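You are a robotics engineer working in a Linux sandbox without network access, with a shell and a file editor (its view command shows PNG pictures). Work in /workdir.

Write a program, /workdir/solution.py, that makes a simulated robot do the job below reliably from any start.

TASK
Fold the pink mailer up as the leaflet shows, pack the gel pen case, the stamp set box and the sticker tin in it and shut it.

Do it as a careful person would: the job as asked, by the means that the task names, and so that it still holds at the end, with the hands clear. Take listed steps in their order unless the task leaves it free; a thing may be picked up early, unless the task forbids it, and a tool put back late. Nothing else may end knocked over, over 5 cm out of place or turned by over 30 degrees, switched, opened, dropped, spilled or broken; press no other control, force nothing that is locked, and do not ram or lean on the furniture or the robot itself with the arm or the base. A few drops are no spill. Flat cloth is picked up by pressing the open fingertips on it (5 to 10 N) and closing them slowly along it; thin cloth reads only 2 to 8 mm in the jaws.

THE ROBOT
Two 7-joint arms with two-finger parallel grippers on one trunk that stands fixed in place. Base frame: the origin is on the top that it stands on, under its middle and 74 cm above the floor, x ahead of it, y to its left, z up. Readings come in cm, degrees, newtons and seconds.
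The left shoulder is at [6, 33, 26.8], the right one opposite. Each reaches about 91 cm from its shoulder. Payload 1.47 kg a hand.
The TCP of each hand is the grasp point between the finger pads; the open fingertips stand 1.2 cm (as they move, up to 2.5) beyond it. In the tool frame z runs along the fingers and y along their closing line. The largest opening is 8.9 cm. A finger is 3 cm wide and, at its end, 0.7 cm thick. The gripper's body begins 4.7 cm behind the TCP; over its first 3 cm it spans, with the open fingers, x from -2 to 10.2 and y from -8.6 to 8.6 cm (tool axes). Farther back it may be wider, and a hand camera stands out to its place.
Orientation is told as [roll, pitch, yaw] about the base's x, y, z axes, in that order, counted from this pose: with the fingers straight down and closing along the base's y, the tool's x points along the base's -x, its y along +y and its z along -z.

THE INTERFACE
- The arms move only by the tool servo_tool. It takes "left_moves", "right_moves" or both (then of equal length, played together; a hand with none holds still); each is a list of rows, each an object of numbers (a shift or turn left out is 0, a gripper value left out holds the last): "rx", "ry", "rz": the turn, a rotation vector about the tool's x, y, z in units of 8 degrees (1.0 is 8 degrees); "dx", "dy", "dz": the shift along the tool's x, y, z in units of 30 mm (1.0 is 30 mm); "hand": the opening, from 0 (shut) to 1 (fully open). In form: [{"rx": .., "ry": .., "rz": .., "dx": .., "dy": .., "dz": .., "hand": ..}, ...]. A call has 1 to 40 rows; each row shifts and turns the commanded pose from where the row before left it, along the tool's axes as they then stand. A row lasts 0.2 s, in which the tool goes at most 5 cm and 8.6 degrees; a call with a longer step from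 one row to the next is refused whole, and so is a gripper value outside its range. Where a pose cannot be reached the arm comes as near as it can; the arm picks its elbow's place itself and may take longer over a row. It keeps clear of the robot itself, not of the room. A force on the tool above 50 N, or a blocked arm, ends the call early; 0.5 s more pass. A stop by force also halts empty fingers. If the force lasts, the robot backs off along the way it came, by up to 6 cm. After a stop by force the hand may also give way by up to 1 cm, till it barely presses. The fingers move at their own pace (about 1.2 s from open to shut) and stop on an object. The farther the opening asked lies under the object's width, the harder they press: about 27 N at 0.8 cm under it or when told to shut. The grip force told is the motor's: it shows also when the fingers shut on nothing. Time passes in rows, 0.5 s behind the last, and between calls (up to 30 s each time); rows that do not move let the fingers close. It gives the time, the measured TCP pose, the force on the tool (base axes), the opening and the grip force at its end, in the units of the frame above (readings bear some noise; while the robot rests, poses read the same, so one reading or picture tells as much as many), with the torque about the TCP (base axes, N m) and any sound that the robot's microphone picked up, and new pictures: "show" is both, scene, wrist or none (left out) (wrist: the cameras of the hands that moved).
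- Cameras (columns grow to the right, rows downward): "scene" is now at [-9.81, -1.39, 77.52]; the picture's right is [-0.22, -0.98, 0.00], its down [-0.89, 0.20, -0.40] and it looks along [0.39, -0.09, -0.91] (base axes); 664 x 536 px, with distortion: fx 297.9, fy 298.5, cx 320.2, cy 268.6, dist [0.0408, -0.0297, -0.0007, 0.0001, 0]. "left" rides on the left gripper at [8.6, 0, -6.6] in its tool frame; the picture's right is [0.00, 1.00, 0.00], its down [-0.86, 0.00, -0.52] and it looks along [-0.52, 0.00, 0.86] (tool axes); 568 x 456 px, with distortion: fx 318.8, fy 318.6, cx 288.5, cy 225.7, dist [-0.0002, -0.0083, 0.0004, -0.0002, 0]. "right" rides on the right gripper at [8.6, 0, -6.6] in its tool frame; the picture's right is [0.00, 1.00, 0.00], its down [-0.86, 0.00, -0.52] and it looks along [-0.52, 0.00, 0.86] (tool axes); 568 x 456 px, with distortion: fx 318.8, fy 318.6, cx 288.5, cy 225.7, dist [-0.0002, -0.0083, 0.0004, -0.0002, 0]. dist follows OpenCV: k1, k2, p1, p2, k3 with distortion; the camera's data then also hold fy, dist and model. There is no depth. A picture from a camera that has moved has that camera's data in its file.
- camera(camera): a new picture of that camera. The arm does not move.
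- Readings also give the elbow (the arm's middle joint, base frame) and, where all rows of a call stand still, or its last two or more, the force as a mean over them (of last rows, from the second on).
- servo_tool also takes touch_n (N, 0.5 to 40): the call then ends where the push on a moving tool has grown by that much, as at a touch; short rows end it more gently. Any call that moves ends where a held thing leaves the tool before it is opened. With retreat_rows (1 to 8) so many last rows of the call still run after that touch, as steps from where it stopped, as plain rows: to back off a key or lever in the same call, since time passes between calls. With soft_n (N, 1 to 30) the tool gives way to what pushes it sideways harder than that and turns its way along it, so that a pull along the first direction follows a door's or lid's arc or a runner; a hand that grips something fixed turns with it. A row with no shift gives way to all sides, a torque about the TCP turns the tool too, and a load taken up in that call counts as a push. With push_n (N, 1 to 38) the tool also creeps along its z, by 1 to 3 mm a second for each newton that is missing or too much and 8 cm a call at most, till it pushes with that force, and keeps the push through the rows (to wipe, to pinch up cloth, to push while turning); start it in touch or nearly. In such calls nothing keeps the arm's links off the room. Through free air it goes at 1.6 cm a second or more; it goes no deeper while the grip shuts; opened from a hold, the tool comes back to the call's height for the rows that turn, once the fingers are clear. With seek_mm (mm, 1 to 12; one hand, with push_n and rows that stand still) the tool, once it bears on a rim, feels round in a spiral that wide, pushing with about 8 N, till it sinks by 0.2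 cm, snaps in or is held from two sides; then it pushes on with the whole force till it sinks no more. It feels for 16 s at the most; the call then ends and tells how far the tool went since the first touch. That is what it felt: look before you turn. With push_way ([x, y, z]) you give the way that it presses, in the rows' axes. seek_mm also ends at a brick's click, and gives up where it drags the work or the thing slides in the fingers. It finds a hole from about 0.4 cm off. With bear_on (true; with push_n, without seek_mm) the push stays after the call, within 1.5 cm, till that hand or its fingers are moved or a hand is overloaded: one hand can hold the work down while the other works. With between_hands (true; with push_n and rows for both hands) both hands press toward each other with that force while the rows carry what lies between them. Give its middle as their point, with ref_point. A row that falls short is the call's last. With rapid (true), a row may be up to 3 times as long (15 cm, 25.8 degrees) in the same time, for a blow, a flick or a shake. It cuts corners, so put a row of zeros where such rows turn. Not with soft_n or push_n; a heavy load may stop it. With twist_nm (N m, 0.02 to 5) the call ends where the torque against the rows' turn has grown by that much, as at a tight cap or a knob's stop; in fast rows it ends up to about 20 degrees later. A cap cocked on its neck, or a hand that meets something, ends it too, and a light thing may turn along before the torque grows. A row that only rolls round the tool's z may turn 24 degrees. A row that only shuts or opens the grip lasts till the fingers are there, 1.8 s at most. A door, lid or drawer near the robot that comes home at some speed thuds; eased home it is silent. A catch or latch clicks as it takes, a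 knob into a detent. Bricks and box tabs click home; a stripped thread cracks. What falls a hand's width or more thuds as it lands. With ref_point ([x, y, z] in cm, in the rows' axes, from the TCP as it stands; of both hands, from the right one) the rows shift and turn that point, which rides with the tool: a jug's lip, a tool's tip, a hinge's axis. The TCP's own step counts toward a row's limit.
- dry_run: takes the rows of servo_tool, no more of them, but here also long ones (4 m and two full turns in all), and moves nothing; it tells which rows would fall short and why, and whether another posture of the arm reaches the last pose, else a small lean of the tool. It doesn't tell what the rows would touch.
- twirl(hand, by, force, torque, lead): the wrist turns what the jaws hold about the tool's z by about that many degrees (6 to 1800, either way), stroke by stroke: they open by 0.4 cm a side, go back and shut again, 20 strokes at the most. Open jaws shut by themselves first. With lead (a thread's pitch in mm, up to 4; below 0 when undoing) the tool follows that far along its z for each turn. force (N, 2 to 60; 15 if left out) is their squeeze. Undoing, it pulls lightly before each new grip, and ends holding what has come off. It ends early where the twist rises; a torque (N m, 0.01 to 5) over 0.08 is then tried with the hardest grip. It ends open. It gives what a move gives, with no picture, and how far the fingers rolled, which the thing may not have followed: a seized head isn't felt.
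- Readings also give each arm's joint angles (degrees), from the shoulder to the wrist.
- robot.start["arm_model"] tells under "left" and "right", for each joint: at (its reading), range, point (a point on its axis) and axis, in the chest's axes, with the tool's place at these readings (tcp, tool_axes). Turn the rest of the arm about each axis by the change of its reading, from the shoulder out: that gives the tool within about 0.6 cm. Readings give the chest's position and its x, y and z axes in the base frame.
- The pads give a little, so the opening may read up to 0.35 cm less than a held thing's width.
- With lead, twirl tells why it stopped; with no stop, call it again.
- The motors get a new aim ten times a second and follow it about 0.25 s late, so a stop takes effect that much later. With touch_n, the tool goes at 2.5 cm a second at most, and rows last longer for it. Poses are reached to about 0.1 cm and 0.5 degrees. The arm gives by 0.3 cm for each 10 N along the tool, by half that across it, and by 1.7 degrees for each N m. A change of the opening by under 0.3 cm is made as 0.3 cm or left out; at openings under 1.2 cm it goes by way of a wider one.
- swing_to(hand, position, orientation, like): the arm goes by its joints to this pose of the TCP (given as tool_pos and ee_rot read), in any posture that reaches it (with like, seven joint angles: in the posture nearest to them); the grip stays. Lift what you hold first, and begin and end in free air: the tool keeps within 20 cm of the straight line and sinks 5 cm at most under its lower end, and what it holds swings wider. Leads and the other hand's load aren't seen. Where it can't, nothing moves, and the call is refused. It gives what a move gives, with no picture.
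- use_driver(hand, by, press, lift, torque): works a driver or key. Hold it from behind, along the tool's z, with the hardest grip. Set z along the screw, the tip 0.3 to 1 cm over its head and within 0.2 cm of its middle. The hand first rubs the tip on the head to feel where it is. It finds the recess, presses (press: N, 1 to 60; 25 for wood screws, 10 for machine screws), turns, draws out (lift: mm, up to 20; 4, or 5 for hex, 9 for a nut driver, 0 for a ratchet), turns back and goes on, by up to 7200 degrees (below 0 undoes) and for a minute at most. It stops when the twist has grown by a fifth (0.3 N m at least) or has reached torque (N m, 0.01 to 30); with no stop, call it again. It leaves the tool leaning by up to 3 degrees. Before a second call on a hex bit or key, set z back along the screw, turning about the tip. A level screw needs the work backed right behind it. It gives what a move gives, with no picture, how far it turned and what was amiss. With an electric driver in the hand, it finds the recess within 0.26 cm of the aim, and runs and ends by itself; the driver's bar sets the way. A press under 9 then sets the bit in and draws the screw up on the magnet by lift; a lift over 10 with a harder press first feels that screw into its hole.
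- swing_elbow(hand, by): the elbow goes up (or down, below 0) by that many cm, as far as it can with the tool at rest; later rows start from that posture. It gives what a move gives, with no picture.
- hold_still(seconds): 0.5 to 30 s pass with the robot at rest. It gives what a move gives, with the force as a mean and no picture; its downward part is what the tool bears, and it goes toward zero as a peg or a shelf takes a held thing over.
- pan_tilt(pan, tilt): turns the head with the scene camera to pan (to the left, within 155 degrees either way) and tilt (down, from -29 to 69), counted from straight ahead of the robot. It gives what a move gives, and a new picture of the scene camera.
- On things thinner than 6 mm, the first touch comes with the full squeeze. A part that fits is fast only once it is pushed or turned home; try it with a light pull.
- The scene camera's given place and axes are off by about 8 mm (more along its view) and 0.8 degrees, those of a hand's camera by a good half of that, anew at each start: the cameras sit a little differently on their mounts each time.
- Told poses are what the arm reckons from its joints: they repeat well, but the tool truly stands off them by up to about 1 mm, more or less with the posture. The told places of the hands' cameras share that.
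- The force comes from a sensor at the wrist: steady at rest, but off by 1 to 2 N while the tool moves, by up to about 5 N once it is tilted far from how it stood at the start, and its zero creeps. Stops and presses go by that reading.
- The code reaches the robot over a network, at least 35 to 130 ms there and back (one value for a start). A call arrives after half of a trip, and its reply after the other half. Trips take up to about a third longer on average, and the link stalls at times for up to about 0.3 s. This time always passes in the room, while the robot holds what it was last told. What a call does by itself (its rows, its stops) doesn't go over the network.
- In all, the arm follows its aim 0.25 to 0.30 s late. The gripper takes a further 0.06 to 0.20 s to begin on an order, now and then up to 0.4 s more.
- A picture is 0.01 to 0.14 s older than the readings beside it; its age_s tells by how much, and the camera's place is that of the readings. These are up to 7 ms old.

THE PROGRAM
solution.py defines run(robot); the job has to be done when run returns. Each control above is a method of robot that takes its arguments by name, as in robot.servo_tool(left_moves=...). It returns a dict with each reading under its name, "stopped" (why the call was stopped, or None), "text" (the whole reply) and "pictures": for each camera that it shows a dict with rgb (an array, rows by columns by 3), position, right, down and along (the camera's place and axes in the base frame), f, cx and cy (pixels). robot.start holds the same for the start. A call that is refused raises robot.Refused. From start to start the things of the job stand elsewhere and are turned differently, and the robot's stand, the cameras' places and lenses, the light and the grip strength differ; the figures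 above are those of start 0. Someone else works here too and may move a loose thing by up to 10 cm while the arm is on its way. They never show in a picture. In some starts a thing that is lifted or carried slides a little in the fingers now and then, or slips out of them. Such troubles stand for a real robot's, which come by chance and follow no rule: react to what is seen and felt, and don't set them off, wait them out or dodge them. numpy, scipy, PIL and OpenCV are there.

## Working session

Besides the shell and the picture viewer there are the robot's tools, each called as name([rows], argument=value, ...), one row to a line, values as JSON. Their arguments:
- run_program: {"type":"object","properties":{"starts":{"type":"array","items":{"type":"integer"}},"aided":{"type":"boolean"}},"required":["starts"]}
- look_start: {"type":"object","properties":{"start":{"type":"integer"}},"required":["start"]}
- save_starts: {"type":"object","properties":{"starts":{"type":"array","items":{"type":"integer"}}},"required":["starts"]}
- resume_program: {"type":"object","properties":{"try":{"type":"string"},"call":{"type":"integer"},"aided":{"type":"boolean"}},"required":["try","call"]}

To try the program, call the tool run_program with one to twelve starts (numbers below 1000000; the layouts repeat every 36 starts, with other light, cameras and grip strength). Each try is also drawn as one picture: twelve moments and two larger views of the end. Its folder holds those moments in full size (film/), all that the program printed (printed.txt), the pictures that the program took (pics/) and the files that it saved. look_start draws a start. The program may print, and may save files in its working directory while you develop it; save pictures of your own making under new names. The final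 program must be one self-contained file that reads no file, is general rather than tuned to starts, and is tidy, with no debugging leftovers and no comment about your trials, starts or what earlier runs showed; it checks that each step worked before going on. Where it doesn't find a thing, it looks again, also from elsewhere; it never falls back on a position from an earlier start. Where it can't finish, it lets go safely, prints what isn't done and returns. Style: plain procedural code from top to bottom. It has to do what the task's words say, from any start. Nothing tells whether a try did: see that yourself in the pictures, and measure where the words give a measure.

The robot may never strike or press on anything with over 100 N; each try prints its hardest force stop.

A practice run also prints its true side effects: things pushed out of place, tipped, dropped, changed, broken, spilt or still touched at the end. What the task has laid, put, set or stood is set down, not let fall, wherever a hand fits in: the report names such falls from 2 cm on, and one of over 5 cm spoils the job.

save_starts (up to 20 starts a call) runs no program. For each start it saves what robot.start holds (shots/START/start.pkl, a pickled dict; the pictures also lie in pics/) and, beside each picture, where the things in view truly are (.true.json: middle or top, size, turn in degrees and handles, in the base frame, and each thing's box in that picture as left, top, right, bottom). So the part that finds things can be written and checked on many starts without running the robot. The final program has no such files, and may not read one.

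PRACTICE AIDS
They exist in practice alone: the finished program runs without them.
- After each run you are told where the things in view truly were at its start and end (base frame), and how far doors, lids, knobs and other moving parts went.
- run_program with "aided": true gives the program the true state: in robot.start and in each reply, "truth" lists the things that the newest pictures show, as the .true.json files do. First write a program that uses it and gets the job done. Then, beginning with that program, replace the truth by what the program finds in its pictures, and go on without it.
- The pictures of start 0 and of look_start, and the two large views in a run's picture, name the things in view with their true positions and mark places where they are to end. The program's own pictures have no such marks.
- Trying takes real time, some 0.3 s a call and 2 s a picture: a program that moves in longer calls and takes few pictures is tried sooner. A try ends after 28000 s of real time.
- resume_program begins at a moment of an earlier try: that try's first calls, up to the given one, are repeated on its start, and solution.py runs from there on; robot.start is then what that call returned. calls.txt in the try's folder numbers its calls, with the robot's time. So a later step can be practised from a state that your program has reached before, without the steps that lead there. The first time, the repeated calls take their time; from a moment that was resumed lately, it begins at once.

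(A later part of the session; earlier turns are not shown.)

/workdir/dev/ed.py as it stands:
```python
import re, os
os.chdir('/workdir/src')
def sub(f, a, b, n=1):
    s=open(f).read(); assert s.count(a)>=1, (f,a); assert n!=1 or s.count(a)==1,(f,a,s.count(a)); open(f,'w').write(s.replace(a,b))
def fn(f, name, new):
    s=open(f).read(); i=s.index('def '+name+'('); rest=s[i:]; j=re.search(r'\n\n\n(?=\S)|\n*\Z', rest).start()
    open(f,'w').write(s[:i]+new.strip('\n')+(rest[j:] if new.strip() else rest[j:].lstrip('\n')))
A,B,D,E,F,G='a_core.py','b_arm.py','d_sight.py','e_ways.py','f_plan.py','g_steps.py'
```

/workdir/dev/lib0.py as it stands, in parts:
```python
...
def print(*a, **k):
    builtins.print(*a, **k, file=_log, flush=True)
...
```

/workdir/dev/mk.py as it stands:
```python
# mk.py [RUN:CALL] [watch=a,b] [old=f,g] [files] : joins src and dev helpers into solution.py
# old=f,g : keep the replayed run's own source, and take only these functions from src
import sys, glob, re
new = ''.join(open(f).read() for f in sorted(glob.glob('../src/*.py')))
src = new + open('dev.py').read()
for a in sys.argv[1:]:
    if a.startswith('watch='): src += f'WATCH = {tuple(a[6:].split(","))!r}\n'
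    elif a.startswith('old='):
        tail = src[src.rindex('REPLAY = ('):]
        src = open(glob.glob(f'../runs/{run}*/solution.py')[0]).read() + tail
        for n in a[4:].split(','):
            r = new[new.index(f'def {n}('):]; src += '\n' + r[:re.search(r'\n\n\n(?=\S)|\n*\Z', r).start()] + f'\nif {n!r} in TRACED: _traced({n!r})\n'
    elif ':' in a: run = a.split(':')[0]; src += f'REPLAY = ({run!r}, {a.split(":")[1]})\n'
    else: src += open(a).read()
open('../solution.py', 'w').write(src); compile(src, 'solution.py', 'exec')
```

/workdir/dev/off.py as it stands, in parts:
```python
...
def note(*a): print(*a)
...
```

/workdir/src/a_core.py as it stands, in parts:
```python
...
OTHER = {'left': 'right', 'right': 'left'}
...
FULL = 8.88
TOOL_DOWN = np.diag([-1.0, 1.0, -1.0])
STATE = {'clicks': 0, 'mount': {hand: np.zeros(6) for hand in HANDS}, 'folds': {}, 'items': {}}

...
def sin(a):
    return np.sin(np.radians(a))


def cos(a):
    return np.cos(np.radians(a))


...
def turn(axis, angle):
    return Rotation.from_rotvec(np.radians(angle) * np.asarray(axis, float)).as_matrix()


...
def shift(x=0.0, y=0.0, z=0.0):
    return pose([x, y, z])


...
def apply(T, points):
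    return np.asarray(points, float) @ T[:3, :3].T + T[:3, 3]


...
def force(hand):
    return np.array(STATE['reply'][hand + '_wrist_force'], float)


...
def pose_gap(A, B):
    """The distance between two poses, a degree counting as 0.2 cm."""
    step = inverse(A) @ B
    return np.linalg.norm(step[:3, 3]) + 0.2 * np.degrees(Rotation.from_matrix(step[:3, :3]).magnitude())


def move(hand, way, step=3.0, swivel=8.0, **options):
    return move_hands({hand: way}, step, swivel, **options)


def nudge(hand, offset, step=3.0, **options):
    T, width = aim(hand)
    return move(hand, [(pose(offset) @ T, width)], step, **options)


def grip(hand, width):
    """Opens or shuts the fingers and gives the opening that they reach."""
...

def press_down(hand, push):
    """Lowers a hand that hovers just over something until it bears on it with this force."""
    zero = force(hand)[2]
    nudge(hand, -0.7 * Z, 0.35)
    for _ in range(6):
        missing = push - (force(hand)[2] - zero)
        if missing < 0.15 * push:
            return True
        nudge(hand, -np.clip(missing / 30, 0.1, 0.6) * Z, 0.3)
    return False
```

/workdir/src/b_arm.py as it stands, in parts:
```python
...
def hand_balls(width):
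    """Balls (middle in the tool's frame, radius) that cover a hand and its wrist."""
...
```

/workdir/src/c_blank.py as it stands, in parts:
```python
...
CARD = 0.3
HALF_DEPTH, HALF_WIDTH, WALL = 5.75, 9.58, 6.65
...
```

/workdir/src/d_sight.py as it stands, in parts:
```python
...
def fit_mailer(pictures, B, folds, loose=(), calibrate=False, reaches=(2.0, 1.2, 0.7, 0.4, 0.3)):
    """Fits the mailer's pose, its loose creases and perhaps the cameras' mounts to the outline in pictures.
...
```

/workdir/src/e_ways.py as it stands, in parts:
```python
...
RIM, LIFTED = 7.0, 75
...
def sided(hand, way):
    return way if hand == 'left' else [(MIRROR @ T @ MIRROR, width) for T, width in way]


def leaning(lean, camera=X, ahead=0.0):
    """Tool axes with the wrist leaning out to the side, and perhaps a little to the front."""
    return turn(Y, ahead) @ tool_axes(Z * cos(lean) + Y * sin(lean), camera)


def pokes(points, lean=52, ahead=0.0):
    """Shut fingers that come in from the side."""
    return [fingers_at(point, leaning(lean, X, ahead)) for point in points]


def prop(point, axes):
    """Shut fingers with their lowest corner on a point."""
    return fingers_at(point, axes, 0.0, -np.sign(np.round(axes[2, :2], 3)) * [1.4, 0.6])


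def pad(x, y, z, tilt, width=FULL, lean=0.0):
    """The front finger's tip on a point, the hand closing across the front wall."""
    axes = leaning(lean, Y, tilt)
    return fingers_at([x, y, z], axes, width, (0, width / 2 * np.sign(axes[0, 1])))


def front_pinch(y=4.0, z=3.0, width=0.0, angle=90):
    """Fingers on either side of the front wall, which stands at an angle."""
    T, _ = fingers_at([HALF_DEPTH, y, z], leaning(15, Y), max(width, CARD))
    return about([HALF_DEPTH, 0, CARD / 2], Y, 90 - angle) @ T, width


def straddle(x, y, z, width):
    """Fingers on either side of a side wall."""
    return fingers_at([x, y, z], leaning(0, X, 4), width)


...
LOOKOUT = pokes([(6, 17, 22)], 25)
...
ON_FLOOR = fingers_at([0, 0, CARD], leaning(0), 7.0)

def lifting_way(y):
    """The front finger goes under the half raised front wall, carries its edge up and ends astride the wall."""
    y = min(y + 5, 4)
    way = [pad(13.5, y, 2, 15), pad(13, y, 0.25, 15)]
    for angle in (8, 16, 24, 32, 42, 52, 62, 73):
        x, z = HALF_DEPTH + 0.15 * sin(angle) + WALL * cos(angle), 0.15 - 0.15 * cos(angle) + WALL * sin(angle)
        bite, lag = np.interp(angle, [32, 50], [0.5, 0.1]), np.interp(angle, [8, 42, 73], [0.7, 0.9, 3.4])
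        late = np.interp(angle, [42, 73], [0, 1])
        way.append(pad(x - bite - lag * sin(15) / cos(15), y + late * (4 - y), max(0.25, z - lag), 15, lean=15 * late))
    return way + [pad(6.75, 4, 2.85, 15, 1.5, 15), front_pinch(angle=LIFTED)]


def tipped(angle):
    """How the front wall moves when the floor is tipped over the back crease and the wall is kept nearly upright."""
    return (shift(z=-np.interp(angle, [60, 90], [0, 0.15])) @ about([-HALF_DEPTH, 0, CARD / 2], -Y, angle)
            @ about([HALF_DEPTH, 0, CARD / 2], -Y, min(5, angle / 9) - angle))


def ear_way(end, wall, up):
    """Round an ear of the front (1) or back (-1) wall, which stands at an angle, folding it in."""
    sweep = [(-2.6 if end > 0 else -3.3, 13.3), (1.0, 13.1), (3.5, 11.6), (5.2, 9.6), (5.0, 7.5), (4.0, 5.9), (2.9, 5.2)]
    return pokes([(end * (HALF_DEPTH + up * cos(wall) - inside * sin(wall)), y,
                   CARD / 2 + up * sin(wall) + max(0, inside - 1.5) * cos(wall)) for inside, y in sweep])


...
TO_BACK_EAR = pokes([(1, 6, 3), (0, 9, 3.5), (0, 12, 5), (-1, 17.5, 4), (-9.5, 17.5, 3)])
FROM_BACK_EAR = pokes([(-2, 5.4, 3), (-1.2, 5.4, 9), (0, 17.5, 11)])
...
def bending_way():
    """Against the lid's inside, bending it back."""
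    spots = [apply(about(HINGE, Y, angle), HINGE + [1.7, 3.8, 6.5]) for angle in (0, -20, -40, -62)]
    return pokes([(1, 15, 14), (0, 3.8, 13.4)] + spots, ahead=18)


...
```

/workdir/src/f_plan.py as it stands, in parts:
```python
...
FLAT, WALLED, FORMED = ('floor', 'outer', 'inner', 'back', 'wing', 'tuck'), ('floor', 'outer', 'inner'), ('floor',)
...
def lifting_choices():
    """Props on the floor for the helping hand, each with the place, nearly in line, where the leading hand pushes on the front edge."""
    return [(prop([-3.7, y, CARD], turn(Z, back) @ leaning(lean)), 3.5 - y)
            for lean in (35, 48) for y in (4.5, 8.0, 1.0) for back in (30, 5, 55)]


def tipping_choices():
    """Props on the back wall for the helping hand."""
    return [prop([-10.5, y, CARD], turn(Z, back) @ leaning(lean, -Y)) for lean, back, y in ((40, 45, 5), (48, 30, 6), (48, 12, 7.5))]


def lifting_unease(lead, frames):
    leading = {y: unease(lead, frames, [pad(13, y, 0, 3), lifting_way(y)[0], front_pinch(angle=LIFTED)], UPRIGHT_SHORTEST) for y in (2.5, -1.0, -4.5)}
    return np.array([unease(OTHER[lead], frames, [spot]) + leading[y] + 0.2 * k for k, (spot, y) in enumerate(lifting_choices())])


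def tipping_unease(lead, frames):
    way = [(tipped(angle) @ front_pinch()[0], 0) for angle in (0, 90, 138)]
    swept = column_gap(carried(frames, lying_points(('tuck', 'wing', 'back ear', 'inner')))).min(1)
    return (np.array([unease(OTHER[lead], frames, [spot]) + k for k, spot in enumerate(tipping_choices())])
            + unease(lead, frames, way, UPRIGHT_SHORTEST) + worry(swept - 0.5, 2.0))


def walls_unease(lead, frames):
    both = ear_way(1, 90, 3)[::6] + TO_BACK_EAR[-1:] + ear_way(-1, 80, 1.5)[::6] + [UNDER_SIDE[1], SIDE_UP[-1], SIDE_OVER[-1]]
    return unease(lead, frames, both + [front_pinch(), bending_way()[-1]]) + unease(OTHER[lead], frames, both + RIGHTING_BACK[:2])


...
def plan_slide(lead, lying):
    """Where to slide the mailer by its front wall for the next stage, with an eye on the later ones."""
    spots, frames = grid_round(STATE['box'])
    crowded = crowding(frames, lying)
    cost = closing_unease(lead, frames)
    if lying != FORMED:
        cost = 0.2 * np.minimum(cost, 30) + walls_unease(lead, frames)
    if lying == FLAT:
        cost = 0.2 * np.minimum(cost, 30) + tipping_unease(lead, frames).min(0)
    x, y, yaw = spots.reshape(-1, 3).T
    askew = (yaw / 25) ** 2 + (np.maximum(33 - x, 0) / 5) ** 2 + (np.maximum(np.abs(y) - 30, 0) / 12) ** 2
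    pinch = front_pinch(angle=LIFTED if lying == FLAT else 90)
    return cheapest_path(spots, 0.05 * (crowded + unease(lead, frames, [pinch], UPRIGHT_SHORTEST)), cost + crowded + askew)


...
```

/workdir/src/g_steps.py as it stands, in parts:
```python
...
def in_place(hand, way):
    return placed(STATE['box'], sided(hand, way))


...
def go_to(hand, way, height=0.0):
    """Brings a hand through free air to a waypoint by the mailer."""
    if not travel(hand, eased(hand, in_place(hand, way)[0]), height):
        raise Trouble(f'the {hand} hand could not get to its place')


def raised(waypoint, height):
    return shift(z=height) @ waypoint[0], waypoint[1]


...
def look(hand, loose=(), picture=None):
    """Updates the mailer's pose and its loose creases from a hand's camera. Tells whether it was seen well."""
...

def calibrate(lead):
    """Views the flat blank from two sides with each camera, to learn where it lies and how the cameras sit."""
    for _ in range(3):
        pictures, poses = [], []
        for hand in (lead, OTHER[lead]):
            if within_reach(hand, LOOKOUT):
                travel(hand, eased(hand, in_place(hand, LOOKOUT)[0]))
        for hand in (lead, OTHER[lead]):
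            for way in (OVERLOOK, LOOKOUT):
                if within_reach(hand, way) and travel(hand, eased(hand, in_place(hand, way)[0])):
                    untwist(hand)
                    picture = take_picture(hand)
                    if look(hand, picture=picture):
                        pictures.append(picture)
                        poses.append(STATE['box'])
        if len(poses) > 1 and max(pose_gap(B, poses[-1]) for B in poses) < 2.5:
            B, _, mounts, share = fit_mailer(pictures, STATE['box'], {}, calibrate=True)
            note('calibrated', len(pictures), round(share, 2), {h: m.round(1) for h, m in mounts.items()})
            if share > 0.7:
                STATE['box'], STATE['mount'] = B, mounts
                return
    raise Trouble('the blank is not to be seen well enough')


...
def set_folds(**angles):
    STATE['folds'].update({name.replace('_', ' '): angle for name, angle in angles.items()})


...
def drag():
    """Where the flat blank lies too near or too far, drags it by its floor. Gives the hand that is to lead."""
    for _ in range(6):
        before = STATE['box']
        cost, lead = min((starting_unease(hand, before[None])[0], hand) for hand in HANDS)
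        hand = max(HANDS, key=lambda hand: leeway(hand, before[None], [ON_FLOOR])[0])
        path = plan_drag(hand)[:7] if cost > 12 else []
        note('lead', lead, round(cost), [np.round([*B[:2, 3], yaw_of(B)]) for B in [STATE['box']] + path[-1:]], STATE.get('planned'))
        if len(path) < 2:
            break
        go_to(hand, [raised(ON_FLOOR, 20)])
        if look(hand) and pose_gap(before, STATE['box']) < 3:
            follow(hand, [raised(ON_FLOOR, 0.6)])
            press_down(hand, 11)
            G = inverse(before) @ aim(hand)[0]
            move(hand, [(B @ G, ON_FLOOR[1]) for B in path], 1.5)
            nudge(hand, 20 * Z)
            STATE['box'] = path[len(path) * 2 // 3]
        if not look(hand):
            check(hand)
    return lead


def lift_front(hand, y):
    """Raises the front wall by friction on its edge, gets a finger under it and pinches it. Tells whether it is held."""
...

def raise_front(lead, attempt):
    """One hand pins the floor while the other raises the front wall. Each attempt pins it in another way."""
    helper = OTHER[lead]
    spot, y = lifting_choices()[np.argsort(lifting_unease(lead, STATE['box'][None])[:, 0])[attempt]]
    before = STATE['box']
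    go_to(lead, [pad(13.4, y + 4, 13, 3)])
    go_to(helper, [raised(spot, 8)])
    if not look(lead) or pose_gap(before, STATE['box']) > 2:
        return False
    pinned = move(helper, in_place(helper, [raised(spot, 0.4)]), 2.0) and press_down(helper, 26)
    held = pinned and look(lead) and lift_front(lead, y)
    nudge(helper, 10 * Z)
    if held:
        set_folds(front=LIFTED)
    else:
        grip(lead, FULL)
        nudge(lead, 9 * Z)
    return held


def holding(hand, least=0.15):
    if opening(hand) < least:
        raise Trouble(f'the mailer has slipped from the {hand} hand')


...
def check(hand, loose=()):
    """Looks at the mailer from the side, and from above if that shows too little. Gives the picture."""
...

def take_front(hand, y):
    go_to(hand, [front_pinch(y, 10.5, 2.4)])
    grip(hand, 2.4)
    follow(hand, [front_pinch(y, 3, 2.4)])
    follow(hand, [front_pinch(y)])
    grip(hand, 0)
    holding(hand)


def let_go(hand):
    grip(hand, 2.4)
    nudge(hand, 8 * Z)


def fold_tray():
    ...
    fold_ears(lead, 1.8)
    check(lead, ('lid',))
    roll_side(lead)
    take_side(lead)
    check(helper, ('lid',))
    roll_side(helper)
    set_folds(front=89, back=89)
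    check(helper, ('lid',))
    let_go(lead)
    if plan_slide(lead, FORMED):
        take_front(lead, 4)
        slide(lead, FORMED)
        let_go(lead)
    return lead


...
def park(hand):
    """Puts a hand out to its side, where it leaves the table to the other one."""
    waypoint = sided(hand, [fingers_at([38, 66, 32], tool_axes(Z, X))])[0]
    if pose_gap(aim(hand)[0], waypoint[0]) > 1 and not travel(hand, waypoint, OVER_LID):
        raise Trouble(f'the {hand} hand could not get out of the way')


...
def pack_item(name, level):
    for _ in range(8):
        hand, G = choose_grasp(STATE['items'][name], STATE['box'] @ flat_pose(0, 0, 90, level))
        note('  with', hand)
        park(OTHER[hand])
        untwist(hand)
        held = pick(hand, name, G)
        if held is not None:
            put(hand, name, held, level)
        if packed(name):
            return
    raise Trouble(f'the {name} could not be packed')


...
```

```bash
cd /workdir/dev; python3 - <<'E'
exec(open('/workdir/dev/ed.py').read())
fn(A,'press_down','''
def press_down(hand, push, give=0.0):
    """Lowers a hand that hovers just over something until it bears on it with this force.
    It may give way (cm for each newton) to what pushes it sideways."""
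    zero = force(hand)
    nudge(hand, -0.7 * Z, 0.35)
    for _ in range(9):
        felt = force(hand) - zero
        missing, aside = push - felt[2], give * felt[:2]
        if missing < 0.15 * push and np.linalg.norm(aside) < 0.15:
            break
        nudge(hand, [*aside, -np.clip(missing / 30, 0, 0.6)], 0.3)
    return force(hand)[2] - zero[2] > 0.75 * push
''')
fn(E,'lifting_way','''
def lifting_way(y):
    """The front finger goes under the half raised front wall, carries its edge up and ends astride the wall."""
    y = min(y + 5, 4)
    way = [pad(13.5, y, 2, 15), pad(13, y, 0.25, 15)]
    for angle in (8, 16, 24, 32, 42, 52, 62, 73):
        x, z = HALF_DEPTH + 0.15 * sin(angle) + WALL * cos(angle), 0.15 - 0.15 * cos(angle) + WALL * sin(angle)
        bite, lag = np.interp(angle, [32, 50], [0.5, 0.1]), np.interp(angle, [8, 42, 73], [0.7, 0.9, 3.4])
        way.append(pad(x - bite - lag * sin(15) / cos(15), y, max(0.25, z - lag), 15, lean=np.interp(angle, [42, 73], [0, 15])))
    return way + [pad(6.75, y, 2.85, 15, 1.5, 15), front_pinch(y, angle=LIFTED)]
''')
sub(F,"prop([-3.7, y, CARD]","prop([-2.9, y, CARD]")
sub(F,"lifting_way(y)[0], front_pinch(angle=LIFTED)]","lifting_way(y)[0], lifting_way(y)[-1]]")
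fn(G,'raise_front','''
def raise_front(lead, attempt):
    """One hand pins the floor while the other raises the front wall. Later attempts pin it in other ways."""
    helper, before = OTHER[lead], STATE['box']
    costs = lifting_unease(lead, before[None])[:, 0]
    good = [k for k in np.argsort(costs) if costs[k] < costs.min() + 10]
    spot, y = lifting_choices()[good[attempt // 2 % len(good)]]
    note('  pin', good, costs[good].round(), y)
    go_to(lead, [pad(13.4, y + 4, 13, 3)])
    go_to(helper, [raised(spot, 8)])
    if look_flat(lead) and pose_gap(before, STATE['box']) < 2:
        pinned = move(helper, in_place(helper, [raised(spot, 0.4)]), 2.0) and press_down(helper, 33, 0.05)
        held = pinned and look_flat(lead) and lift_front(lead, y)
        nudge(helper, 11 * Z)
        if held:
            set_folds(front=LIFTED)
            return True
        grip(lead, FULL)
        nudge(lead, 9 * Z)
        set_folds(front=15)
    go_to(helper, LOOKOUT)
    check(lead, tuple(STATE['folds']))
    return False
''')
sub(G,'''def calibrate(lead):''','''def look_flat(hand, picture=None):
    """Looks at the blank, whose front wall may have kept a bend."""
    return look(hand, tuple(STATE['folds']), picture)


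def calibrate(lead):''')
sub(G,"if look(hand, picture=picture):","if look_flat(hand, picture):")
sub(G,"fit_mailer(pictures, STATE['box'], {}, calibrate=True)","fit_mailer(pictures, STATE['box'], STATE['folds'], calibrate=True)")
sub(G,'''        go_to(hand, [raised(ON_FLOOR, 20)])
        if look(hand) and''','''        park(OTHER[hand])
        go_to(hand, [raised(ON_FLOOR, 20)])
        if look_flat(hand) and''')
sub(G,'''        if not look(hand):
            check(hand)
    return lead''','''        if not look_flat(hand):
            check(hand, tuple(STATE['folds']))
    return lead''')
E
cat > q5.py <<'E'
from off import *
def gap(a,b):
    A=hand_balls(a[1]);Bb=hand_balls(b[1])
    return np.min(np.linalg.norm(apply(a[0],A[:,:3])[:,None]-apply(b[0],Bb[:,:3]),axis=-1)-A[:,3:]-Bb[:,3])
for y in (4,0.5):
    G=front_pinch(y)[0]
    print(y,'tip',[round(min(gap(s,w) for w in sided('right',[(tipped(a)@G,0) for a in range(0,106,5)])),1) for s in tipping_choices()],
      'away',[round(gap((shift(-0.5,0.5,1.7)@s[0],0),sided('right',[(tipped(105)@G,0)])[0]),1) for s in tipping_choices()])
    L=sided('right',[(G,0)])[0]
    for n,w in (('ear',ear_way(1,90,3)),('back',TO_BACK_EAR+ear_way(-1,70,1.5)+FROM_BACK_EAR),('straddle',[straddle(0,9,10,4),straddle(0,9,2,4)]),('look',LOOKOUT+pokes([(4, 21, 24)], 25))): print('  ',n,round(min(gap(L,q) for q in w),1))
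E
python3 q5.py
```

```text
4 tip [np.float64(3.1), np.float64(5.5), np.float64(7.0)] away [np.float64(3.6), np.float64(6.1), np.float64(7.6)]
   ear 7.2
   back 8.4
   straddle 4.9
   look 17.9
0.5 tip [np.float64(-0.3), np.float64(2.1), np.float64(3.6)] away [np.float64(0.2), np.float64(2.7), np.float64(4.2)]
   ear 3.8
   back 5.3
   straddle 2.2
   look 14.6
```

```bash
cd /workdir/dev; python3 - <<'E'
exec(open('/workdir/dev/ed.py').read())
fn(F,'tipping_choices','''
def tipping_choices():
    """Props on the back wall for the helping hand, well to the side of the leading hand."""
    return [prop([-10.5, max(y, 8 - STATE['pinch']), CARD], turn(Z, back) @ leaning(lean, -Y))
            for lean, back, y in ((40, 45, 5), (48, 30, 6), (48, 12, 7.5))]
''')
sub(F,"(tipped(angle) @ front_pinch()[0], 0)","(tipped(angle) @ front_pinch(STATE['pinch'])[0], 0)")
sub(F,"both + [front_pinch(), bending_way()[-1]]","both + [front_pinch(STATE['pinch']), bending_way()[-1]]")
sub(F,"pinch = front_pinch(angle=LIFTED if lying == FLAT else 90)","pinch = front_pinch(STATE['pinch'], angle=LIFTED if lying == FLAT else 90)")
sub(A,"'items': {}}","'items': {}, 'pinch': 4.0}")
sub(G,"            set_folds(front=LIFTED)\n","            set_folds(front=LIFTED)\n            STATE['pinch'] = min(y + 5, 4)\n")
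sub(G,"def take_front(hand, y):\n","def take_front(hand, y):\n")
sub(G,"    let_go(lead)\n    if plan_slide(lead, FORMED):\n        take_front(lead, 4)","    let_go(lead)\n    STATE['pinch'] = 4.0\n    if plan_slide(lead, FORMED):\n        take_front(lead, 4)")
E
python3 mk.py
```

```text
(no output)
```

run_program(starts=[16,7,17,30], aided=true)

```text
start 16: the program ran to its end; ended at 492 s after 290 calls; force stops 0; side effects: none; picture: runs/083_start16/film.png
truly, at the start (base frame, cm): pink mailer middle [28.4, -55.3, 0.2], turned 82.0 degrees; gel pen case middle [26.4, -6.5, 1.4], turned -4.0 degrees; pink mailer inside top [28.0, -55.2, 0.3], turned 82.0 degrees; stamp set box middle [25.8, -14.9, 1.5], turned -4.0 degrees; sticker tin middle [25.1, -23.4, 1.4], turned -4.0 degrees; pink mailer front wall middle [37.4, -56.5, 0.2], turned to 0.0 degrees (shut 90.0, open 0.0); pink mailer right front ear middle [38.8, -44.8, 0.2], turned to -0.0 degrees (shut 90.0, open 0.0); pink mailer right outer wall middle [30.1, -42.4, 0.2], turned to -0.0 degrees (shut 90.0, open 0.0); order board middle [25.8, -14.9, 0.3], turned -4.0 degrees; pink mailer right wall top middle [30.6, -38.8, 0.2], turned to 0.0 degrees (shut 90.0, open 0.0); pink mailer left front ear middle [35.7, -68.2, 0.2], turned to -0.0 degrees (shut 90.0, open 0.0); pink mailer right inner wall middle [31.1, -35.2, 0.2], turned to 0.0 degrees (shut 90.0, open 0.0); pink mailer left outer wall middle [26.6, -68.1, 0.2], turned to -0.0 degrees (shut 90.0, open 0.0); burnisher middle [41.5, 19.0, 1.2], turned 94.0 degrees; pink mailer left wall top middle [26.1, -71.8, 0.2], turned to 0.0 degrees (shut 90.0, open 0.0); pink mailer left inner wall middle [25.6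, -75.3, 0.2], turned to 0.0 degrees (shut 90.0, open 0.0)
truly, at the end (base frame, cm): pink mailer middle [34.8, -48.5, 0.2], turned 94.0 degrees; gel pen case middle [35.8, -48.4, 1.1], turned 94.0 degrees; stamp set box middle [35.3, -26.9, 1.2], turned -108.0 degrees; sticker tin middle [25.1, -23.4, 1.4], turned -4.0 degrees; pink mailer right lid wing middle [26.4, -38.2, 12.2], turned to 1.2 degrees (shut 90.0, open 0.0); pink mailer right wall top middle [34.1, -39.3, 6.9], turned to 86.4 degrees (shut 90.0, open 0.0); pink mailer right outer wall middle [34.1, -39.0, 3.5], turned to 89.6 degrees (shut 90.0, open 0.0); pink mailer right front ear middle [37.3, -39.1, 3.4], turned to 89.5 degrees (shut 90.0, open 0.0); pink mailer right inner wall middle [34.1, -39.7, 3.6], turned to 93.0 degrees (shut 90.0, open 0.0); pink mailer tuck flap middle [24.5, -49.3, 20.3], turned to -0.0 degrees (shut 90.0, open 0.0); pink mailer lid middle [27.2, -49.1, 12.2], turned to -17.0 degrees (shut 90.0, open 0.0); order board middle [25.8, -14.9, 0.3], turned -4.0 degrees; pink mailer front wall middle [40.6, -48.1, 3.5], turned to 89.0 degrees (shut 90.0, open 0.0); pink mailer back wall middle [29.0, -49.0, 3.5], turned to 88.8 degrees (shut 90.0, open 0.0); pink mailer left wall top middle [35.5, -57.8, 6.9], turned to 82.0 degrees (shut 90.0, open 0.0); pink mailer left lid wing middle [28.1, -60.0, 12.2], turned to 1.1 degrees (shut 90.0, open 0.0)
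truly, parts that move: pink mailer front wall turns from 90 (shut) to 0 (open) degrees: 0 at the start, -43.8 to 90 on the way, 89 at the end; pink mailer right front ear turns from 90 (shut) to 0 (open) degrees: -0 at the start, -0 to 162.9 on the way, 89.5 at the end; pink mailer right outer wall turns from 90 (shut) to 0 (open) degrees: -0 at the start, -1.7 to 90.4 on the way, 89.6 at the end; pink mailer right wall top turns from 90 (shut) to 0 (open) degrees: 0 at the start, 0 to 86.7 on the way, 86.4 at the end; pink mailer left front ear turns from 90 (shut) to 0 (open) degrees: -0 at the start, -0 to 157.3 on the way, 89.5 at the end; pink mailer right inner wall turns from 90 (shut) to 0 (open) degrees: 0 at the start, 0 to 109.3 on the way, 93 at the end; pink mailer left outer wall turns from 90 (shut) to 0 (open) degrees: -0 at the start, -1.8 to 90.3 on the way, 89.6 at the end; pink mailer left wall top turns from 90 (shut) to 0 (open) degrees: 0 at the start, 0 to 83.5 on the way, 82 at the end
Not done: packing it, shutting it; the stamp set box could not be packed.

start 7: the program ran to its end; ended at 303 s after 191 calls; force stops 0; side effects: none; picture: runs/083_start7/film.png
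truly, at the start (base frame, cm): pink mailer middle [37.1, -55.3, 0.2], turned 104.0 degrees; gel pen case middle [19.3, -21.3, 1.4], turned 163.0 degrees; pink mailer inside top [36.7, -55.4, 0.3], turned 104.0 degrees; stamp set box middle [21.7, -13.1, 1.5], turned 163.0 degrees; sticker tin middle [24.1, -5.0, 1.4], turned 163.0 degrees; pink mailer right outer wall middle [34.0, -42.7, 0.2], turned to -0.0 degrees (shut 90.0, open 0.0); pink mailer right wall top middle [33.1, -39.1, 0.2], turned to 0.0 degrees (shut 90.0, open 0.0); pink mailer right back ear middle [25.6, -46.0, 0.2], turned to 0.0 degrees (shut 90.0, open 0.0); pink mailer right front ear middle [43.0, -41.7, 0.2], turned to -0.0 degrees (shut 90.0, open 0.0); pink mailer right inner wall middle [32.2, -35.6, 0.2], turned to 0.0 degrees (shut 90.0, open 0.0); order board middle [21.7, -13.1, 0.3], turned 163.0 degrees; burnisher middle [41.5, 19.0, 1.2], turned 94.0 degrees; pink mailer back wall middle [28.2, -57.5, 0.2], turned to -0.0 degrees (shut 90.0, open 0.0); pink mailer front wall middle [45.9, -53.1, 0.2], turned to 0.0 degrees (shut 90.0, open 0.0); pink mailer right lid wing middle [16.9, -49.0, 0.2], turned to 0.0 degrees (shut 90.0, open 0.0); pink mailer lid middle [19.6, -59.6, 0.2], turned to -0.0 degrees (shut 90.0, open 0.0)
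truly, at the end (base frame, cm): pink mailer middle [37.1, -55.4, 0.2], turned 104.0 degrees; gel pen case middle [19.3, -21.3, 1.4], turned 163.0 degrees; pink mailer inside top [36.7, -55.5, 0.3], turned 104.0 degrees; stamp set box middle [21.7, -13.1, 1.5], turned 163.0 degrees; sticker tin middle [24.1, -5.0, 1.4], turned 163.0 degrees; pink mailer right wall top middle [33.1, -39.3, 0.2], turned to -0.0 degrees (shut 90.0, open 0.0); pink mailer right inner wall middle [32.2, -35.8, 0.2], turned to -0.0 degrees (shut 90.0, open 0.0); pink mailer left wall top middle [41.2, -71.6, 0.2], turned to -0.0 degrees (shut 90.0, open 0.0); pink mailer right front ear middle [42.9, -41.8, 0.2], turned to 0.0 degrees (shut 90.0, open 0.0); pink mailer left front ear middle [48.7, -64.7, 0.2], turned to 0.0 degrees (shut 90.0, open 0.0); pink mailer left inner wall middle [42.1, -75.1, 0.2], turned to -0.0 degrees (shut 90.0, open 0.0); pink mailer right outer wall middle [34.0, -42.9, 0.2], turned to 0.0 degrees (shut 90.0, open 0.0); pink mailer left outer wall middle [40.3, -68.0, 0.2], turned to 0.0 degrees (shut 90.0, open 0.0); pink mailer right back ear middle [25.6, -46.2, 0.2], turned to 0.0 degrees (shut 90.0, open 0.0); pink mailer left back ear middle [31.3, -69.1, 0.2], turned to 0.0 degrees (shut 90.0, open 0.0); pink mailer front wall middle [45.9, -53.2, 0.2], turned to 0.0 degrees (shut 90.0, open 0.0)
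truly, parts that move: pink mailer right outer wall turns from 90 (shut) to 0 (open) degrees: -0 at the start, -0 to -0 on the way, 0 at the end; pink mailer right wall top turns from 90 (shut) to 0 (open) degrees: 0 at the start, 0 to 0 on the way, -0 at the end; pink mailer right back ear turns from 90 (shut) to 0 (open) degrees: 0 at the start, 0 to 0 on the way, 0 at the end; pink mailer right front ear turns from 90 (shut) to 0 (open) degrees: -0 at the start, -0 to -0 on the way, 0 at the end; pink mailer right inner wall turns from 90 (shut) to 0 (open) degrees: 0 at the start, 0 to 0 on the way, -0 at the end; pink mailer back wall turns from 90 (shut) to 0 (open) degrees: -0 at the start, -0 to -0 on the way, -0 at the end; pink mailer front wall turns from 90 (shut) to 0 (open) degrees: 0 at the start, 0 to 0 on the way, 0 at the end; pink mailer right lid wing turns from 90 (shut) to 0 (open) degrees: 0 at the start, 0 to 0 on the way, 0 at the end
Not done: folding the mailer, packing it, shutting it; the front wall could not be raised.

start 17: the program ran to its end; ended at 281 s after 151 calls; force stops 0; side effects: none; picture: runs/083_start17/film.png
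truly, at the start (base frame, cm): pink mailer middle [33.8, -47.5, 0.2], turned 55.0 degrees; gel pen case middle [29.9, -7.3, 1.4], turned -154.0 degrees; pink mailer inside top [33.5, -47.3, 0.3], turned 55.0 degrees; stamp set box middle [26.3, 0.3, 1.5], turned -154.0 degrees; sticker tin middle [22.6, 8.0, 1.4], turned -154.0 degrees; order board middle [26.3, 0.3, 0.3], turned -154.0 degrees; pink mailer front wall middle [41.3, -52.6, 0.2], turned to 0.0 degrees (shut 90.0, open 0.0); pink mailer right outer wall middle [41.2, -36.8, 0.2], turned to -0.0 degrees (shut 90.0, open 0.0); pink mailer right front ear middle [47.9, -42.9, 0.2], turned to -0.0 degrees (shut 90.0, open 0.0); pink mailer back wall middle [26.3, -42.3, 0.2], turned to -0.0 degrees (shut 90.0, open 0.0); pink mailer right wall top middle [43.2, -33.8, 0.2], turned to 0.0 degrees (shut 90.0, open 0.0); pink mailer right back ear middle [33.1, -32.7, 0.2], turned to 0.0 degrees (shut 90.0, open 0.0); pink mailer left outer wall middle [26.4, -58.1, 0.2], turned to -0.0 degrees (shut 90.0, open 0.0); pink mailer left front ear middle [34.5, -62.3, 0.2], turned to -0.0 degrees (shut 90.0, open 0.0); pink mailer right inner wall middle [45.3, -30.8, 0.2], turned to 0.0 degrees (shut 90.0, open 0.0); pink mailer left wall top middle [24.3, -61.2, 0.2], turned to 0.0 degrees (shut 90.0, open 0.0)
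truly, at the end (base frame, cm): pink mailer middle [37.8, -36.2, 0.2], turned 98.0 degrees; gel pen case middle [29.9, -7.3, 1.4], turned -154.0 degrees; pink mailer inside top [37.4, -36.3, 0.3], turned 98.0 degrees; stamp set box middle [26.3, 0.3, 1.5], turned -154.0 degrees; sticker tin middle [22.6, 8.0, 1.4], turned -154.0 degrees; pink mailer right lid wing middle [27.7, -26.6, 12.0], turned to 1.1 degrees (shut 90.0, open 0.0); pink mailer left lid wing middle [30.6, -48.2, 12.0], turned to 0.7 degrees (shut 90.0, open 0.0); pink mailer tuck flap middle [25.7, -37.9, 19.8], turned to -0.0 degrees (shut 90.0, open 0.0); pink mailer left wall top middle [39.1, -45.4, 6.9], turned to 78.6 degrees (shut 90.0, open 0.0); pink mailer lid middle [29.1, -37.4, 11.9], turned to -16.3 degrees (shut 90.0, open 0.0); pink mailer left inner wall middle [39.0, -45.0, 3.7], turned to 100.7 degrees (shut 90.0, open 0.0); pink mailer right front ear middle [40.2, -26.5, 3.7], turned to 89.1 degrees (shut 90.0, open 0.0); pink mailer left outer wall middle [39.1, -45.7, 3.5], turned to 89.7 degrees (shut 90.0, open 0.0); pink mailer right back ear middle [33.0, -27.5, 3.7], turned to 89.2 degrees (shut 90.0, open 0.0); pink mailer left front ear middle [42.7, -44.9, 3.7], turned to 90.0 degrees (shut 90.0, open 0.0); pink mailer left back ear middle [35.5, -45.9, 3.7], turned to 89.9 degrees (shut 90.0, open 0.0)
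truly, parts that move: pink mailer front wall turns from 90 (shut) to 0 (open) degrees: 0 at the start, -44.1 to 89.6 on the way, 82.8 at the end; pink mailer right outer wall turns from 90 (shut) to 0 (open) degrees: -0 at the start, -1.4 to 2 on the way, 0.6 at the end; pink mailer right front ear turns from 90 (shut) to 0 (open) degrees: -0 at the start, -0 to 166 on the way, 89.1 at the end; pink mailer back wall turns from 90 (shut) to 0 (open) degrees: -0 at the start, -0 to 137.3 on the way, 82.9 at the end; pink mailer right wall top turns from 90 (shut) to 0 (open) degrees: 0 at the start, 0 to 0.7 on the way, 0.7 at the end; pink mailer right back ear turns from 90 (shut) to 0 (open) degrees: 0 at the start, 0 to 157.4 on the way, 89.2 at the end; pink mailer left outer wall turns from 90 (shut) to 0 (open) degrees: -0 at the start, -1.8 to 89.9 on the way, 89.7 at the end; pink mailer left front ear turns from 90 (shut) to 0 (open) degrees: -0 at the start, -0 to 158.6 on the way, 90 at the end
Not done: folding the mailer, packing it, shutting it; the tabs of the right side have not clicked home.

start 30: the program ran to its end; ended at 152 s after 84 calls; force stops 0; side effects: none; picture: runs/083_start30/film.png
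truly, at the start (base frame, cm): pink mailer middle [35.4, -51.0, 0.2], turned 59.0 degrees; gel pen case middle [17.9, -21.5, 1.4], turned -175.0 degrees; pink mailer inside top [35.1, -50.8, 0.3], turned 59.0 degrees; stamp set box middle [17.2, -13.0, 1.5], turned -175.0 degrees; sticker tin middle [16.5, -4.6, 1.4], turned -175.0 degrees; pink mailer front wall middle [43.2, -55.6, 0.2], turned to 0.0 degrees (shut 90.0, open 0.0); pink mailer right front ear middle [49.2, -45.4, 0.2], turned to -0.0 degrees (shut 90.0, open 0.0); pink mailer right outer wall middle [42.1, -39.8, 0.2], turned to -0.0 degrees (shut 90.0, open 0.0); pink mailer right wall top middle [43.9, -36.7, 0.2], turned to -0.0 degrees (shut 90.0, open 0.0); pink mailer back wall middle [27.6, -46.3, 0.2], turned to -0.0 degrees (shut 90.0, open 0.0); pink mailer left front ear middle [37.1, -65.7, 0.2], turned to -0.0 degrees (shut 90.0, open 0.0); pink mailer right back ear middle [33.8, -36.2, 0.2], turned to 0.0 degrees (shut 90.0, open 0.0); pink mailer right inner wall middle [45.8, -33.6, 0.2], turned to 0.0 degrees (shut 90.0, open 0.0); pink mailer left outer wall middle [28.8, -62.1, 0.2], turned to -0.0 degrees (shut 90.0, open 0.0); pink mailer left wall top middle [26.9, -65.3, 0.2], turned to 0.0 degrees (shut 90.0, open 0.0); burnisher middle [41.5, 19.0, 1.2], turned 94.0 degrees
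truly, at the end (base frame, cm): pink mailer middle [40.5, -37.3, 0.2], turned 106.0 degrees; gel pen case middle [17.9, -21.4, 1.4], turned -175.0 degrees; pink mailer inside top [40.1, -37.4, 0.3], turned 106.0 degrees; stamp set box middle [17.2, -13.0, 1.5], turned -175.0 degrees; sticker tin middle [16.5, -4.5, 1.4], turned -175.0 degrees; pink mailer front wall middle [48.1, -35.1, 2.7], turned to 50.5 degrees (shut 90.0, open 0.0); pink mailer left front ear middle [51.3, -46.5, 2.6], turned to 0.2 degrees (shut 90.0, open 0.0); pink mailer right back ear middle [28.6, -28.5, 0.2], turned to 0.4 degrees (shut 90.0, open 0.0); pink mailer back wall middle [31.8, -39.9, 0.2], turned to -0.0 degrees (shut 90.0, open 0.0); pink mailer right outer wall middle [36.9, -24.9, 0.2], turned to 0.0 degrees (shut 90.0, open 0.0); pink mailer right lid wing middle [20.1, -31.9, 0.2], turned to 0.2 degrees (shut 90.0, open 0.0); pink mailer left outer wall middle [44.1, -49.7, 0.2], turned to 0.0 degrees (shut 90.0, open 0.0); pink mailer right front ear middle [44.7, -23.8, 2.6], turned to 0.0 degrees (shut 90.0, open 0.0); pink mailer right wall top middle [35.9, -21.3, 0.2], turned to 0.0 degrees (shut 90.0, open 0.0); pink mailer lid middle [23.2, -42.4, 0.2], turned to 0.1 degrees (shut 90.0, open 0.0); pink mailer left wall top middle [45.2, -53.3, 0.2], turned to -0.0 degrees (shut 90.0, open 0.0)
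truly, parts that move: pink mailer front wall turns from 90 (shut) to 0 (open) degrees: 0 at the start, 0 to 89.7 on the way, 50.5 at the end; pink mailer right front ear turns from 90 (shut) to 0 (open) degrees: -0 at the start, -0 to -0 on the way, 0 at the end; pink mailer right outer wall turns from 90 (shut) to 0 (open) degrees: -0 at the start, -0.1 to 0.1 on the way, 0 at the end; pink mailer right wall top turns from 90 (shut) to 0 (open) degrees: -0 at the start, -0 to -0 on the way, 0 at the end; pink mailer back wall turns from 90 (shut) to 0 (open) degrees: -0 at the start, -0 to 0.6 on the way, -0 at the end; pink mailer left front ear turns from 90 (shut) to 0 (open) degrees: -0 at the start, -0 to 0.2 on the way, 0.2 at the end; pink mailer right back ear turns from 90 (shut) to 0 (open) degrees: 0 at the start, 0 to 0.4 on the way, 0.4 at the end; pink mailer right inner wall turns from 90 (shut) to 0 (open) degrees: 0 at the start, 0 to 0 on the way, -0 at the end
Not done: folding the mailer, packing it, shutting it; the left hand could not go its way.
```

```bash
cd /workdir/dev; for s in 16 7; do echo "#### $s"; cut -c1-230 ../runs/083_start$s/log.txt | grep -v "look . ok 0.9" | head -90; done
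```

```text
#### 16
[11s c5] survey [0.55, 0.54, 0.49]
[19s c9] survey [0.55, 0.54, 0.49]
[19s c9] == drag
[19s c9] lead right 9 [array([ 28., -56.,  -8.])] None
[41s c16] short: left 3.1 [ 53.2  51.5  39.2  54.9 -28.8  52.6  -3.6] ['left hand out of reach, approached as far as the arm can: row 13 (row 13: the arm would meet the other arm; short by 1.0 cm and 8.0 degrees)', "left joints al
[41s c17] swing refused left it found no way there; nothing moved
[44s c19] calibrated 3 0.96 {'left': array([-0. , -0.2, -0.5, -0.2, -0.2,  0.4]), 'right': array([-0.3,  0.1,  0. ,  0.2, -0.1, -0.6])}
[44s c19] == raise_front right
[44s c19]   pin [np.int64(4), np.int64(13), np.int64(10), np.int64(3)] [2. 3. 3. 8.] -4.5
[62s c31] stopped: stopped in row 2 (left hand): the arm was blocked (hand on something outside); the commanded pose is now the measured one
[74s c39] == drag
[74s c39] lead right 8 [array([ 28., -56.,  -8.])] None
[86s c46] short: left 6.5 [ 53.1  51.8  37.8  54.3 -26.9  52.7   5.2] ['left hand out of reach, approached as far as the arm can: row 11 (row 11: the arm would meet the other arm; short by 0.6 cm and 5.0 degrees)', "left joints al
[86s c47] swing refused left it found no way there; nothing moved
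[89s c49] calibrated 3 0.96 {'left': array([-0. , -0.2, -0.5, -0.2, -0.2,  0.4]), 'right': array([-0.2,  0.1,  0. ,  0.2, -0.2, -0.6])}
[89s c49] == raise_front right
[89s c49]   pin [np.int64(4), np.int64(13), np.int64(10), np.int64(3)] [2. 3. 4. 8.] -4.5
[126s c74] plan tuck 10 [array([ 44., -45.,  -1.])] (np.float64(1.3), np.float64(7.6))
[135s c76] == raise_back right
[159s c93]   tip 110 0.48 [-2. -1. 19.]
[160s c94]   tip 120 0.48 [-3. -2. 10.]
[161s c95]   tip 130 0.48 [-2.  0.  7.]
[177s c100] plan inner 10 [array([ 44., -31.,  -7.])] (np.float64(1.1), np.float64(5.5))
[186s c104] == fold_ears left
[210s c112] look l ok 0.86 moved(-0.1 0.0 0) back=80 | true (-0.0 -0.1 z0.2 y0 t0) back=79
[210s c112] == take_ears left
[230s c132]   pressed 14 0.1 1.31
[235s c135] == bend_lid_back right
[247s c140] look r ok 0.88 moved(-0.2 -0.1 -0) lid=-25 | true (0.0 0.2 z0.3 y-0 t1) back=84 lid=-18
[247s c140] == fold_ears right
[266s c147] == roll_side right
[284s c154] side right width 0.97 clicks 0
[293s c162]   clicks 2
[293s c162] == take_side right
[305s c171] look l ok 0.89 moved(0.1 0.2 0) lid=-18 | true (-0.1 -0.1 z0.2 y-1 t0) ri=97 rt=84 lid=-16
[305s c171] == roll_side left
[322s c178] side left width 0.94 clicks 0
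[334s c188]   clicks 2
[349s c197] plan floor 12 [array([ 35., -49.,   4.])] (np.float64(1.5), np.float64(3.3))
[359s c201] == pack_item gel pen case
[359s c201]   with right
[366s c202]   cross low 0 7.2
[375s c204]   item fit 0.75 off 1.2 true at (-0.2 -0.0 z1.5 y0 t0)
[375s c204]   item fit 0.74 off 1.2 true at (-0.1 0.2 z1.4 y0 t0)
[375s c204]   item fit 0.72 off 1.1 true at (-0.1 -0.0 z1.4 y1 t0)
[377s c206]   item fit 0.61 off 0.3 true at (-0.3 0.1 z1.5 y1 t0)
[377s c206]   item not seen 0.12
[377s c206]   item fit 0.69 off 0.0 true at (-0.1 -0.0 z1.4 y1 t0)
[377s c206]   free spot 0.0 0.0
[384s c211]   cross low 0 4.1
[397s c214]   put True 3.94 [ 0. -0. -0.]
[400s c216]   cross low 0 3.4
[401s c218] look r ok 0.88 moved(-0.2 -0.1 1) | true (0.3 0.2 z0.2 y-0 t0) rt=82 ri=97
[401s c218]   item fit 0.67 off 0.3 true at (0.0 0.1 z1.1 y1 t0)
[401s c218]   in box [ 1.2  0.3 88.8]
[401s c218] == pack_item stamp set box
[401s c218]   with right
[401s c218]   cross low 0 5.2
[410s c220]   item fit 0.74 off 0.1 true at (-0.1 0.1 z1.4 y0 t0)
[410s c220]   item fit 0.77 off 0.4 true at (-0.2 -0.1 z1.5 y0 t0)
[412s c222]   item fit 0.64 off 0.5 true at (-0.2 0.1 z1.4 y2 t0)
[412s c222]   item fit 0.75 off 0.1 true at (-0.3 -0.1 z1.5 y0 t0)
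[412s c222]   free spot 0.0 0.0
[419s c227]   cross low 0 3.7
[423s c228] stopped: stopped in row 18 (right hand): the held thing left the tool; the commanded pose is now the measured one
[423s c228]   put False 0.55 [ 0. -0.  0.]
[426s c230]   cross low 0 5.8
[431s c232] look r ok 0.76 moved(-0.0 -0.0 0) | true (0.3 0.3 z0.2 y-0 t0) rt=82 ri=97
[431s c232]   item fit 0.71 off 5.5 true at (-0.1 0.1 z1.2 y-1 t8)
[431s c232]   in box [ 2.3 21.7 68.7]
[431s c232]   with right
[431s c232]   cross low 0 5.4
[434s c234]   item fit 0.74 off 0.8 true at (0.0 -0.3 z1.4 y0 t0)
[434s c234]   item fit 0.64 off 0.6 true at (0.0 -0.1 z1.2 y1 t8)
[436s c236]   item fit 0.46 off 0.0 true at (0.0 -0.3 z1.4 y0 t0)
[436s c236]   item fit 0.76 off 0.3 true at (-0.0 -0.0 z1.2 y0 t8)
[436s c236]   free spot 0.0 0.0
[439s c238]   pick failed [-0. -1.  6.]
[441s c240]   with right
[441s c240]   cross low 0 5.6
[442s c242]   item fit 0.75 off 0.0 true at (0.0 -0.3 z1.4 y0 t0)
[442s c242]   item fit 0.64 off 0.3 true at (0.0 -0.1 z1.2 y1 t8)
[444s c244]   item fit 0.46 off 0.1 true at (0.0 -0.4 z1.4 y0 t0)
[444s c244]   item fit 0.76 off 0.3 true at (-0.0 -0.0 z1.2 y0 t8)
[444s c244]   free spot 0.0 0.0
[447s c246]   pick failed [-1. -1.  6.]
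[449s c248]   with right
[449s c248]   cross low 0 5.6
[450s c250]   item fit 0.75 off 0.1 true at (0.0 -0.3 z1.4 y0 t0)
[450s c250]   item fit 0.64 off 0.3 true at (0.0 -0.1 z1.2 y1 t8)
#### 7
[11s c5] survey [0.45, 0.5, 0.48]
[19s c9] survey [0.45, 0.5, 0.48]
[19s c9] == drag
[19s c9] lead right 3 [array([ 37., -55.,  14.])] None
[41s c16] short: left 9.7 [ 51.5  52.6  37.2  54.  -33.5  50.4  36.4] ['left hand out of reach, approached as far as the arm can: row 10 (row 10: the arm would meet the other arm; short by 0.9 cm and 7.0 degrees)', "left joints al
[41s c17] swing refused left it found no way there; nothing moved
[44s c19] calibrated 3 0.96 {'left': array([ 0.3,  0. , -0. , -0.3, -0.1, -0. ]), 'right': array([ 0.3, -0.3,  0.2,  0.3, -0. ,  0. ])}
[44s c19] == raise_front right
[44s c19]   pin [np.int64(13)] [3.] -4.5
[64s c32] stopped: stopped in row 1 (left hand): the arm was blocked (hand on something outside); the commanded pose is now the measured one
[75s c39] == drag
[75s c39] lead right 3 [array([ 37., -55.,  14.])] None
[87s c46] short: left 11.6 [ 51.8  52.5  34.8  53.6 -30.8  50.1  39.9] ['left hand out of reach, approached as far as the arm can: row 9 (row 9: the arm would meet the other arm; short by 0.6 cm and 5.0 degrees)', "left joints all
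[87s c47] swing refused left it found no way there; nothing moved
[90s c49] calibrated 3 0.94 {'left': array([ 0.3,  0.1,  0.1, -0.3, -0.1,  0. ]), 'right': array([ 0.2, -0.3,  0.2,  0.2,  0. , -0. ])}
[90s c49] == raise_front right
[90s c49]   pin [np.int64(13)] [3.] -4.5
[109s c61] stopped: stopped in row 1 (left hand): the arm was blocked (hand on something outside); the commanded pose is now the measured one
[122s c69] == drag
[122s c69] lead right 3 [array([ 37., -55.,  14.])] None
[134s c76] short: left 14.2 [ 52.2  51.9  32.7  53.3 -28.2  51.   46.4] ['left hand out of reach, approached as far as the arm can: row 8 (row 8: the arm would meet the other arm; short by 0.7 cm and 6.0 degrees)', "left joints al
[134s c77] swing refused left it found no way there; nothing moved
[136s c79] calibrated 3 0.94 {'left': array([ 0.3,  0. ,  0. , -0.2, -0.1,  0. ]), 'right': array([ 0.2, -0.3,  0.2,  0.3,  0. , -0. ])}
[136s c79] == raise_front right
[136s c79]   pin [np.int64(13)] [3.] -4.5
[154s c91] stopped: stopped in row 1 (left hand): the arm was blocked (hand on something outside); the commanded pose is now the measured one
[168s c99] == drag
[168s c99] lead right 3 [array([ 37., -55.,  14.])] None
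[180s c106] short: left 14.7 [ 52.1  50.5  31.1  55.7 -26.3  49.1  47.7] ['left hand out of reach, approached as far as the arm can: row 8 (row 8: the arm would meet the other arm; short by 0.9 cm and 7.0 degrees)', "left joints a
[180s c107] swing refused left it found no way there; nothing moved
[182s c109] calibrated 3 0.94 {'left': array([ 0.3,  0. ,  0.1, -0.3, -0.1,  0. ]), 'right': array([ 0.2, -0.3,  0.2,  0.3,  0. ,  0. ])}
[182s c109] == raise_front right
[182s c109]   pin [np.int64(13)] [3.] -4.5
[199s c120] stopped: stopped in row 2 (left hand): the arm was blocked (hand on something outside); the commanded pose is now the measured one
[213s c129] == drag
[213s c129] lead right 3 [array([ 37., -55.,  14.])] None
[224s c136] short: left 15.3 [ 52.6  50.3  29.8  55.3 -24.9  49.5  48.2] ['left hand out of reach, approached as far as the arm can: row 8 (row 8: the arm would meet the other arm; short by 1.0 cm and 8.0 degrees)', "left joints a
[224s c137] swing refused left it found no way there; nothing moved
[226s c139] calibrated 3 0.96 {'left': array([ 0.3,  0.1,  0.1, -0.3, -0.1,  0. ]), 'right': array([ 0.2, -0.3,  0.2,  0.3,  0. , -0. ])}
[226s c139] == raise_front right
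[226s c139]   pin [np.int64(13)] [3.] -4.5
[244s c151] stopped: stopped in row 2 (left hand): the arm was blocked (hand on something outside); the commanded pose is now the measured one
[257s c159] == drag
[257s c159] lead right 3 [array([ 37., -55.,  14.])] None
[269s c166] short: left 15.5 [ 52.9  50.9  29.9  54.1 -24.7  50.5  48.8] ['left hand out of reach, approached as far as the arm can: row 8 (row 8: the arm would meet the other arm; short by 1.0 cm and 8.0 degrees)', "left joints a
[269s c167] swing refused left it found no way there; nothing moved
[271s c169] calibrated 3 0.95 {'left': array([ 0.2,  0.1,  0. , -0.3, -0.1,  0. ]), 'right': array([ 0.2, -0.3,  0.2,  0.3,  0. , -0. ])}
[271s c169] == raise_front right
[271s c169]   pin [np.int64(13)] [3.] -4.5
[289s c181] stopped: stopped in row 2 (left hand): the arm was blocked (hand on something outside); the commanded pose is now the measured one
[301s c189] TROUBLE the front wall could not be raised
```

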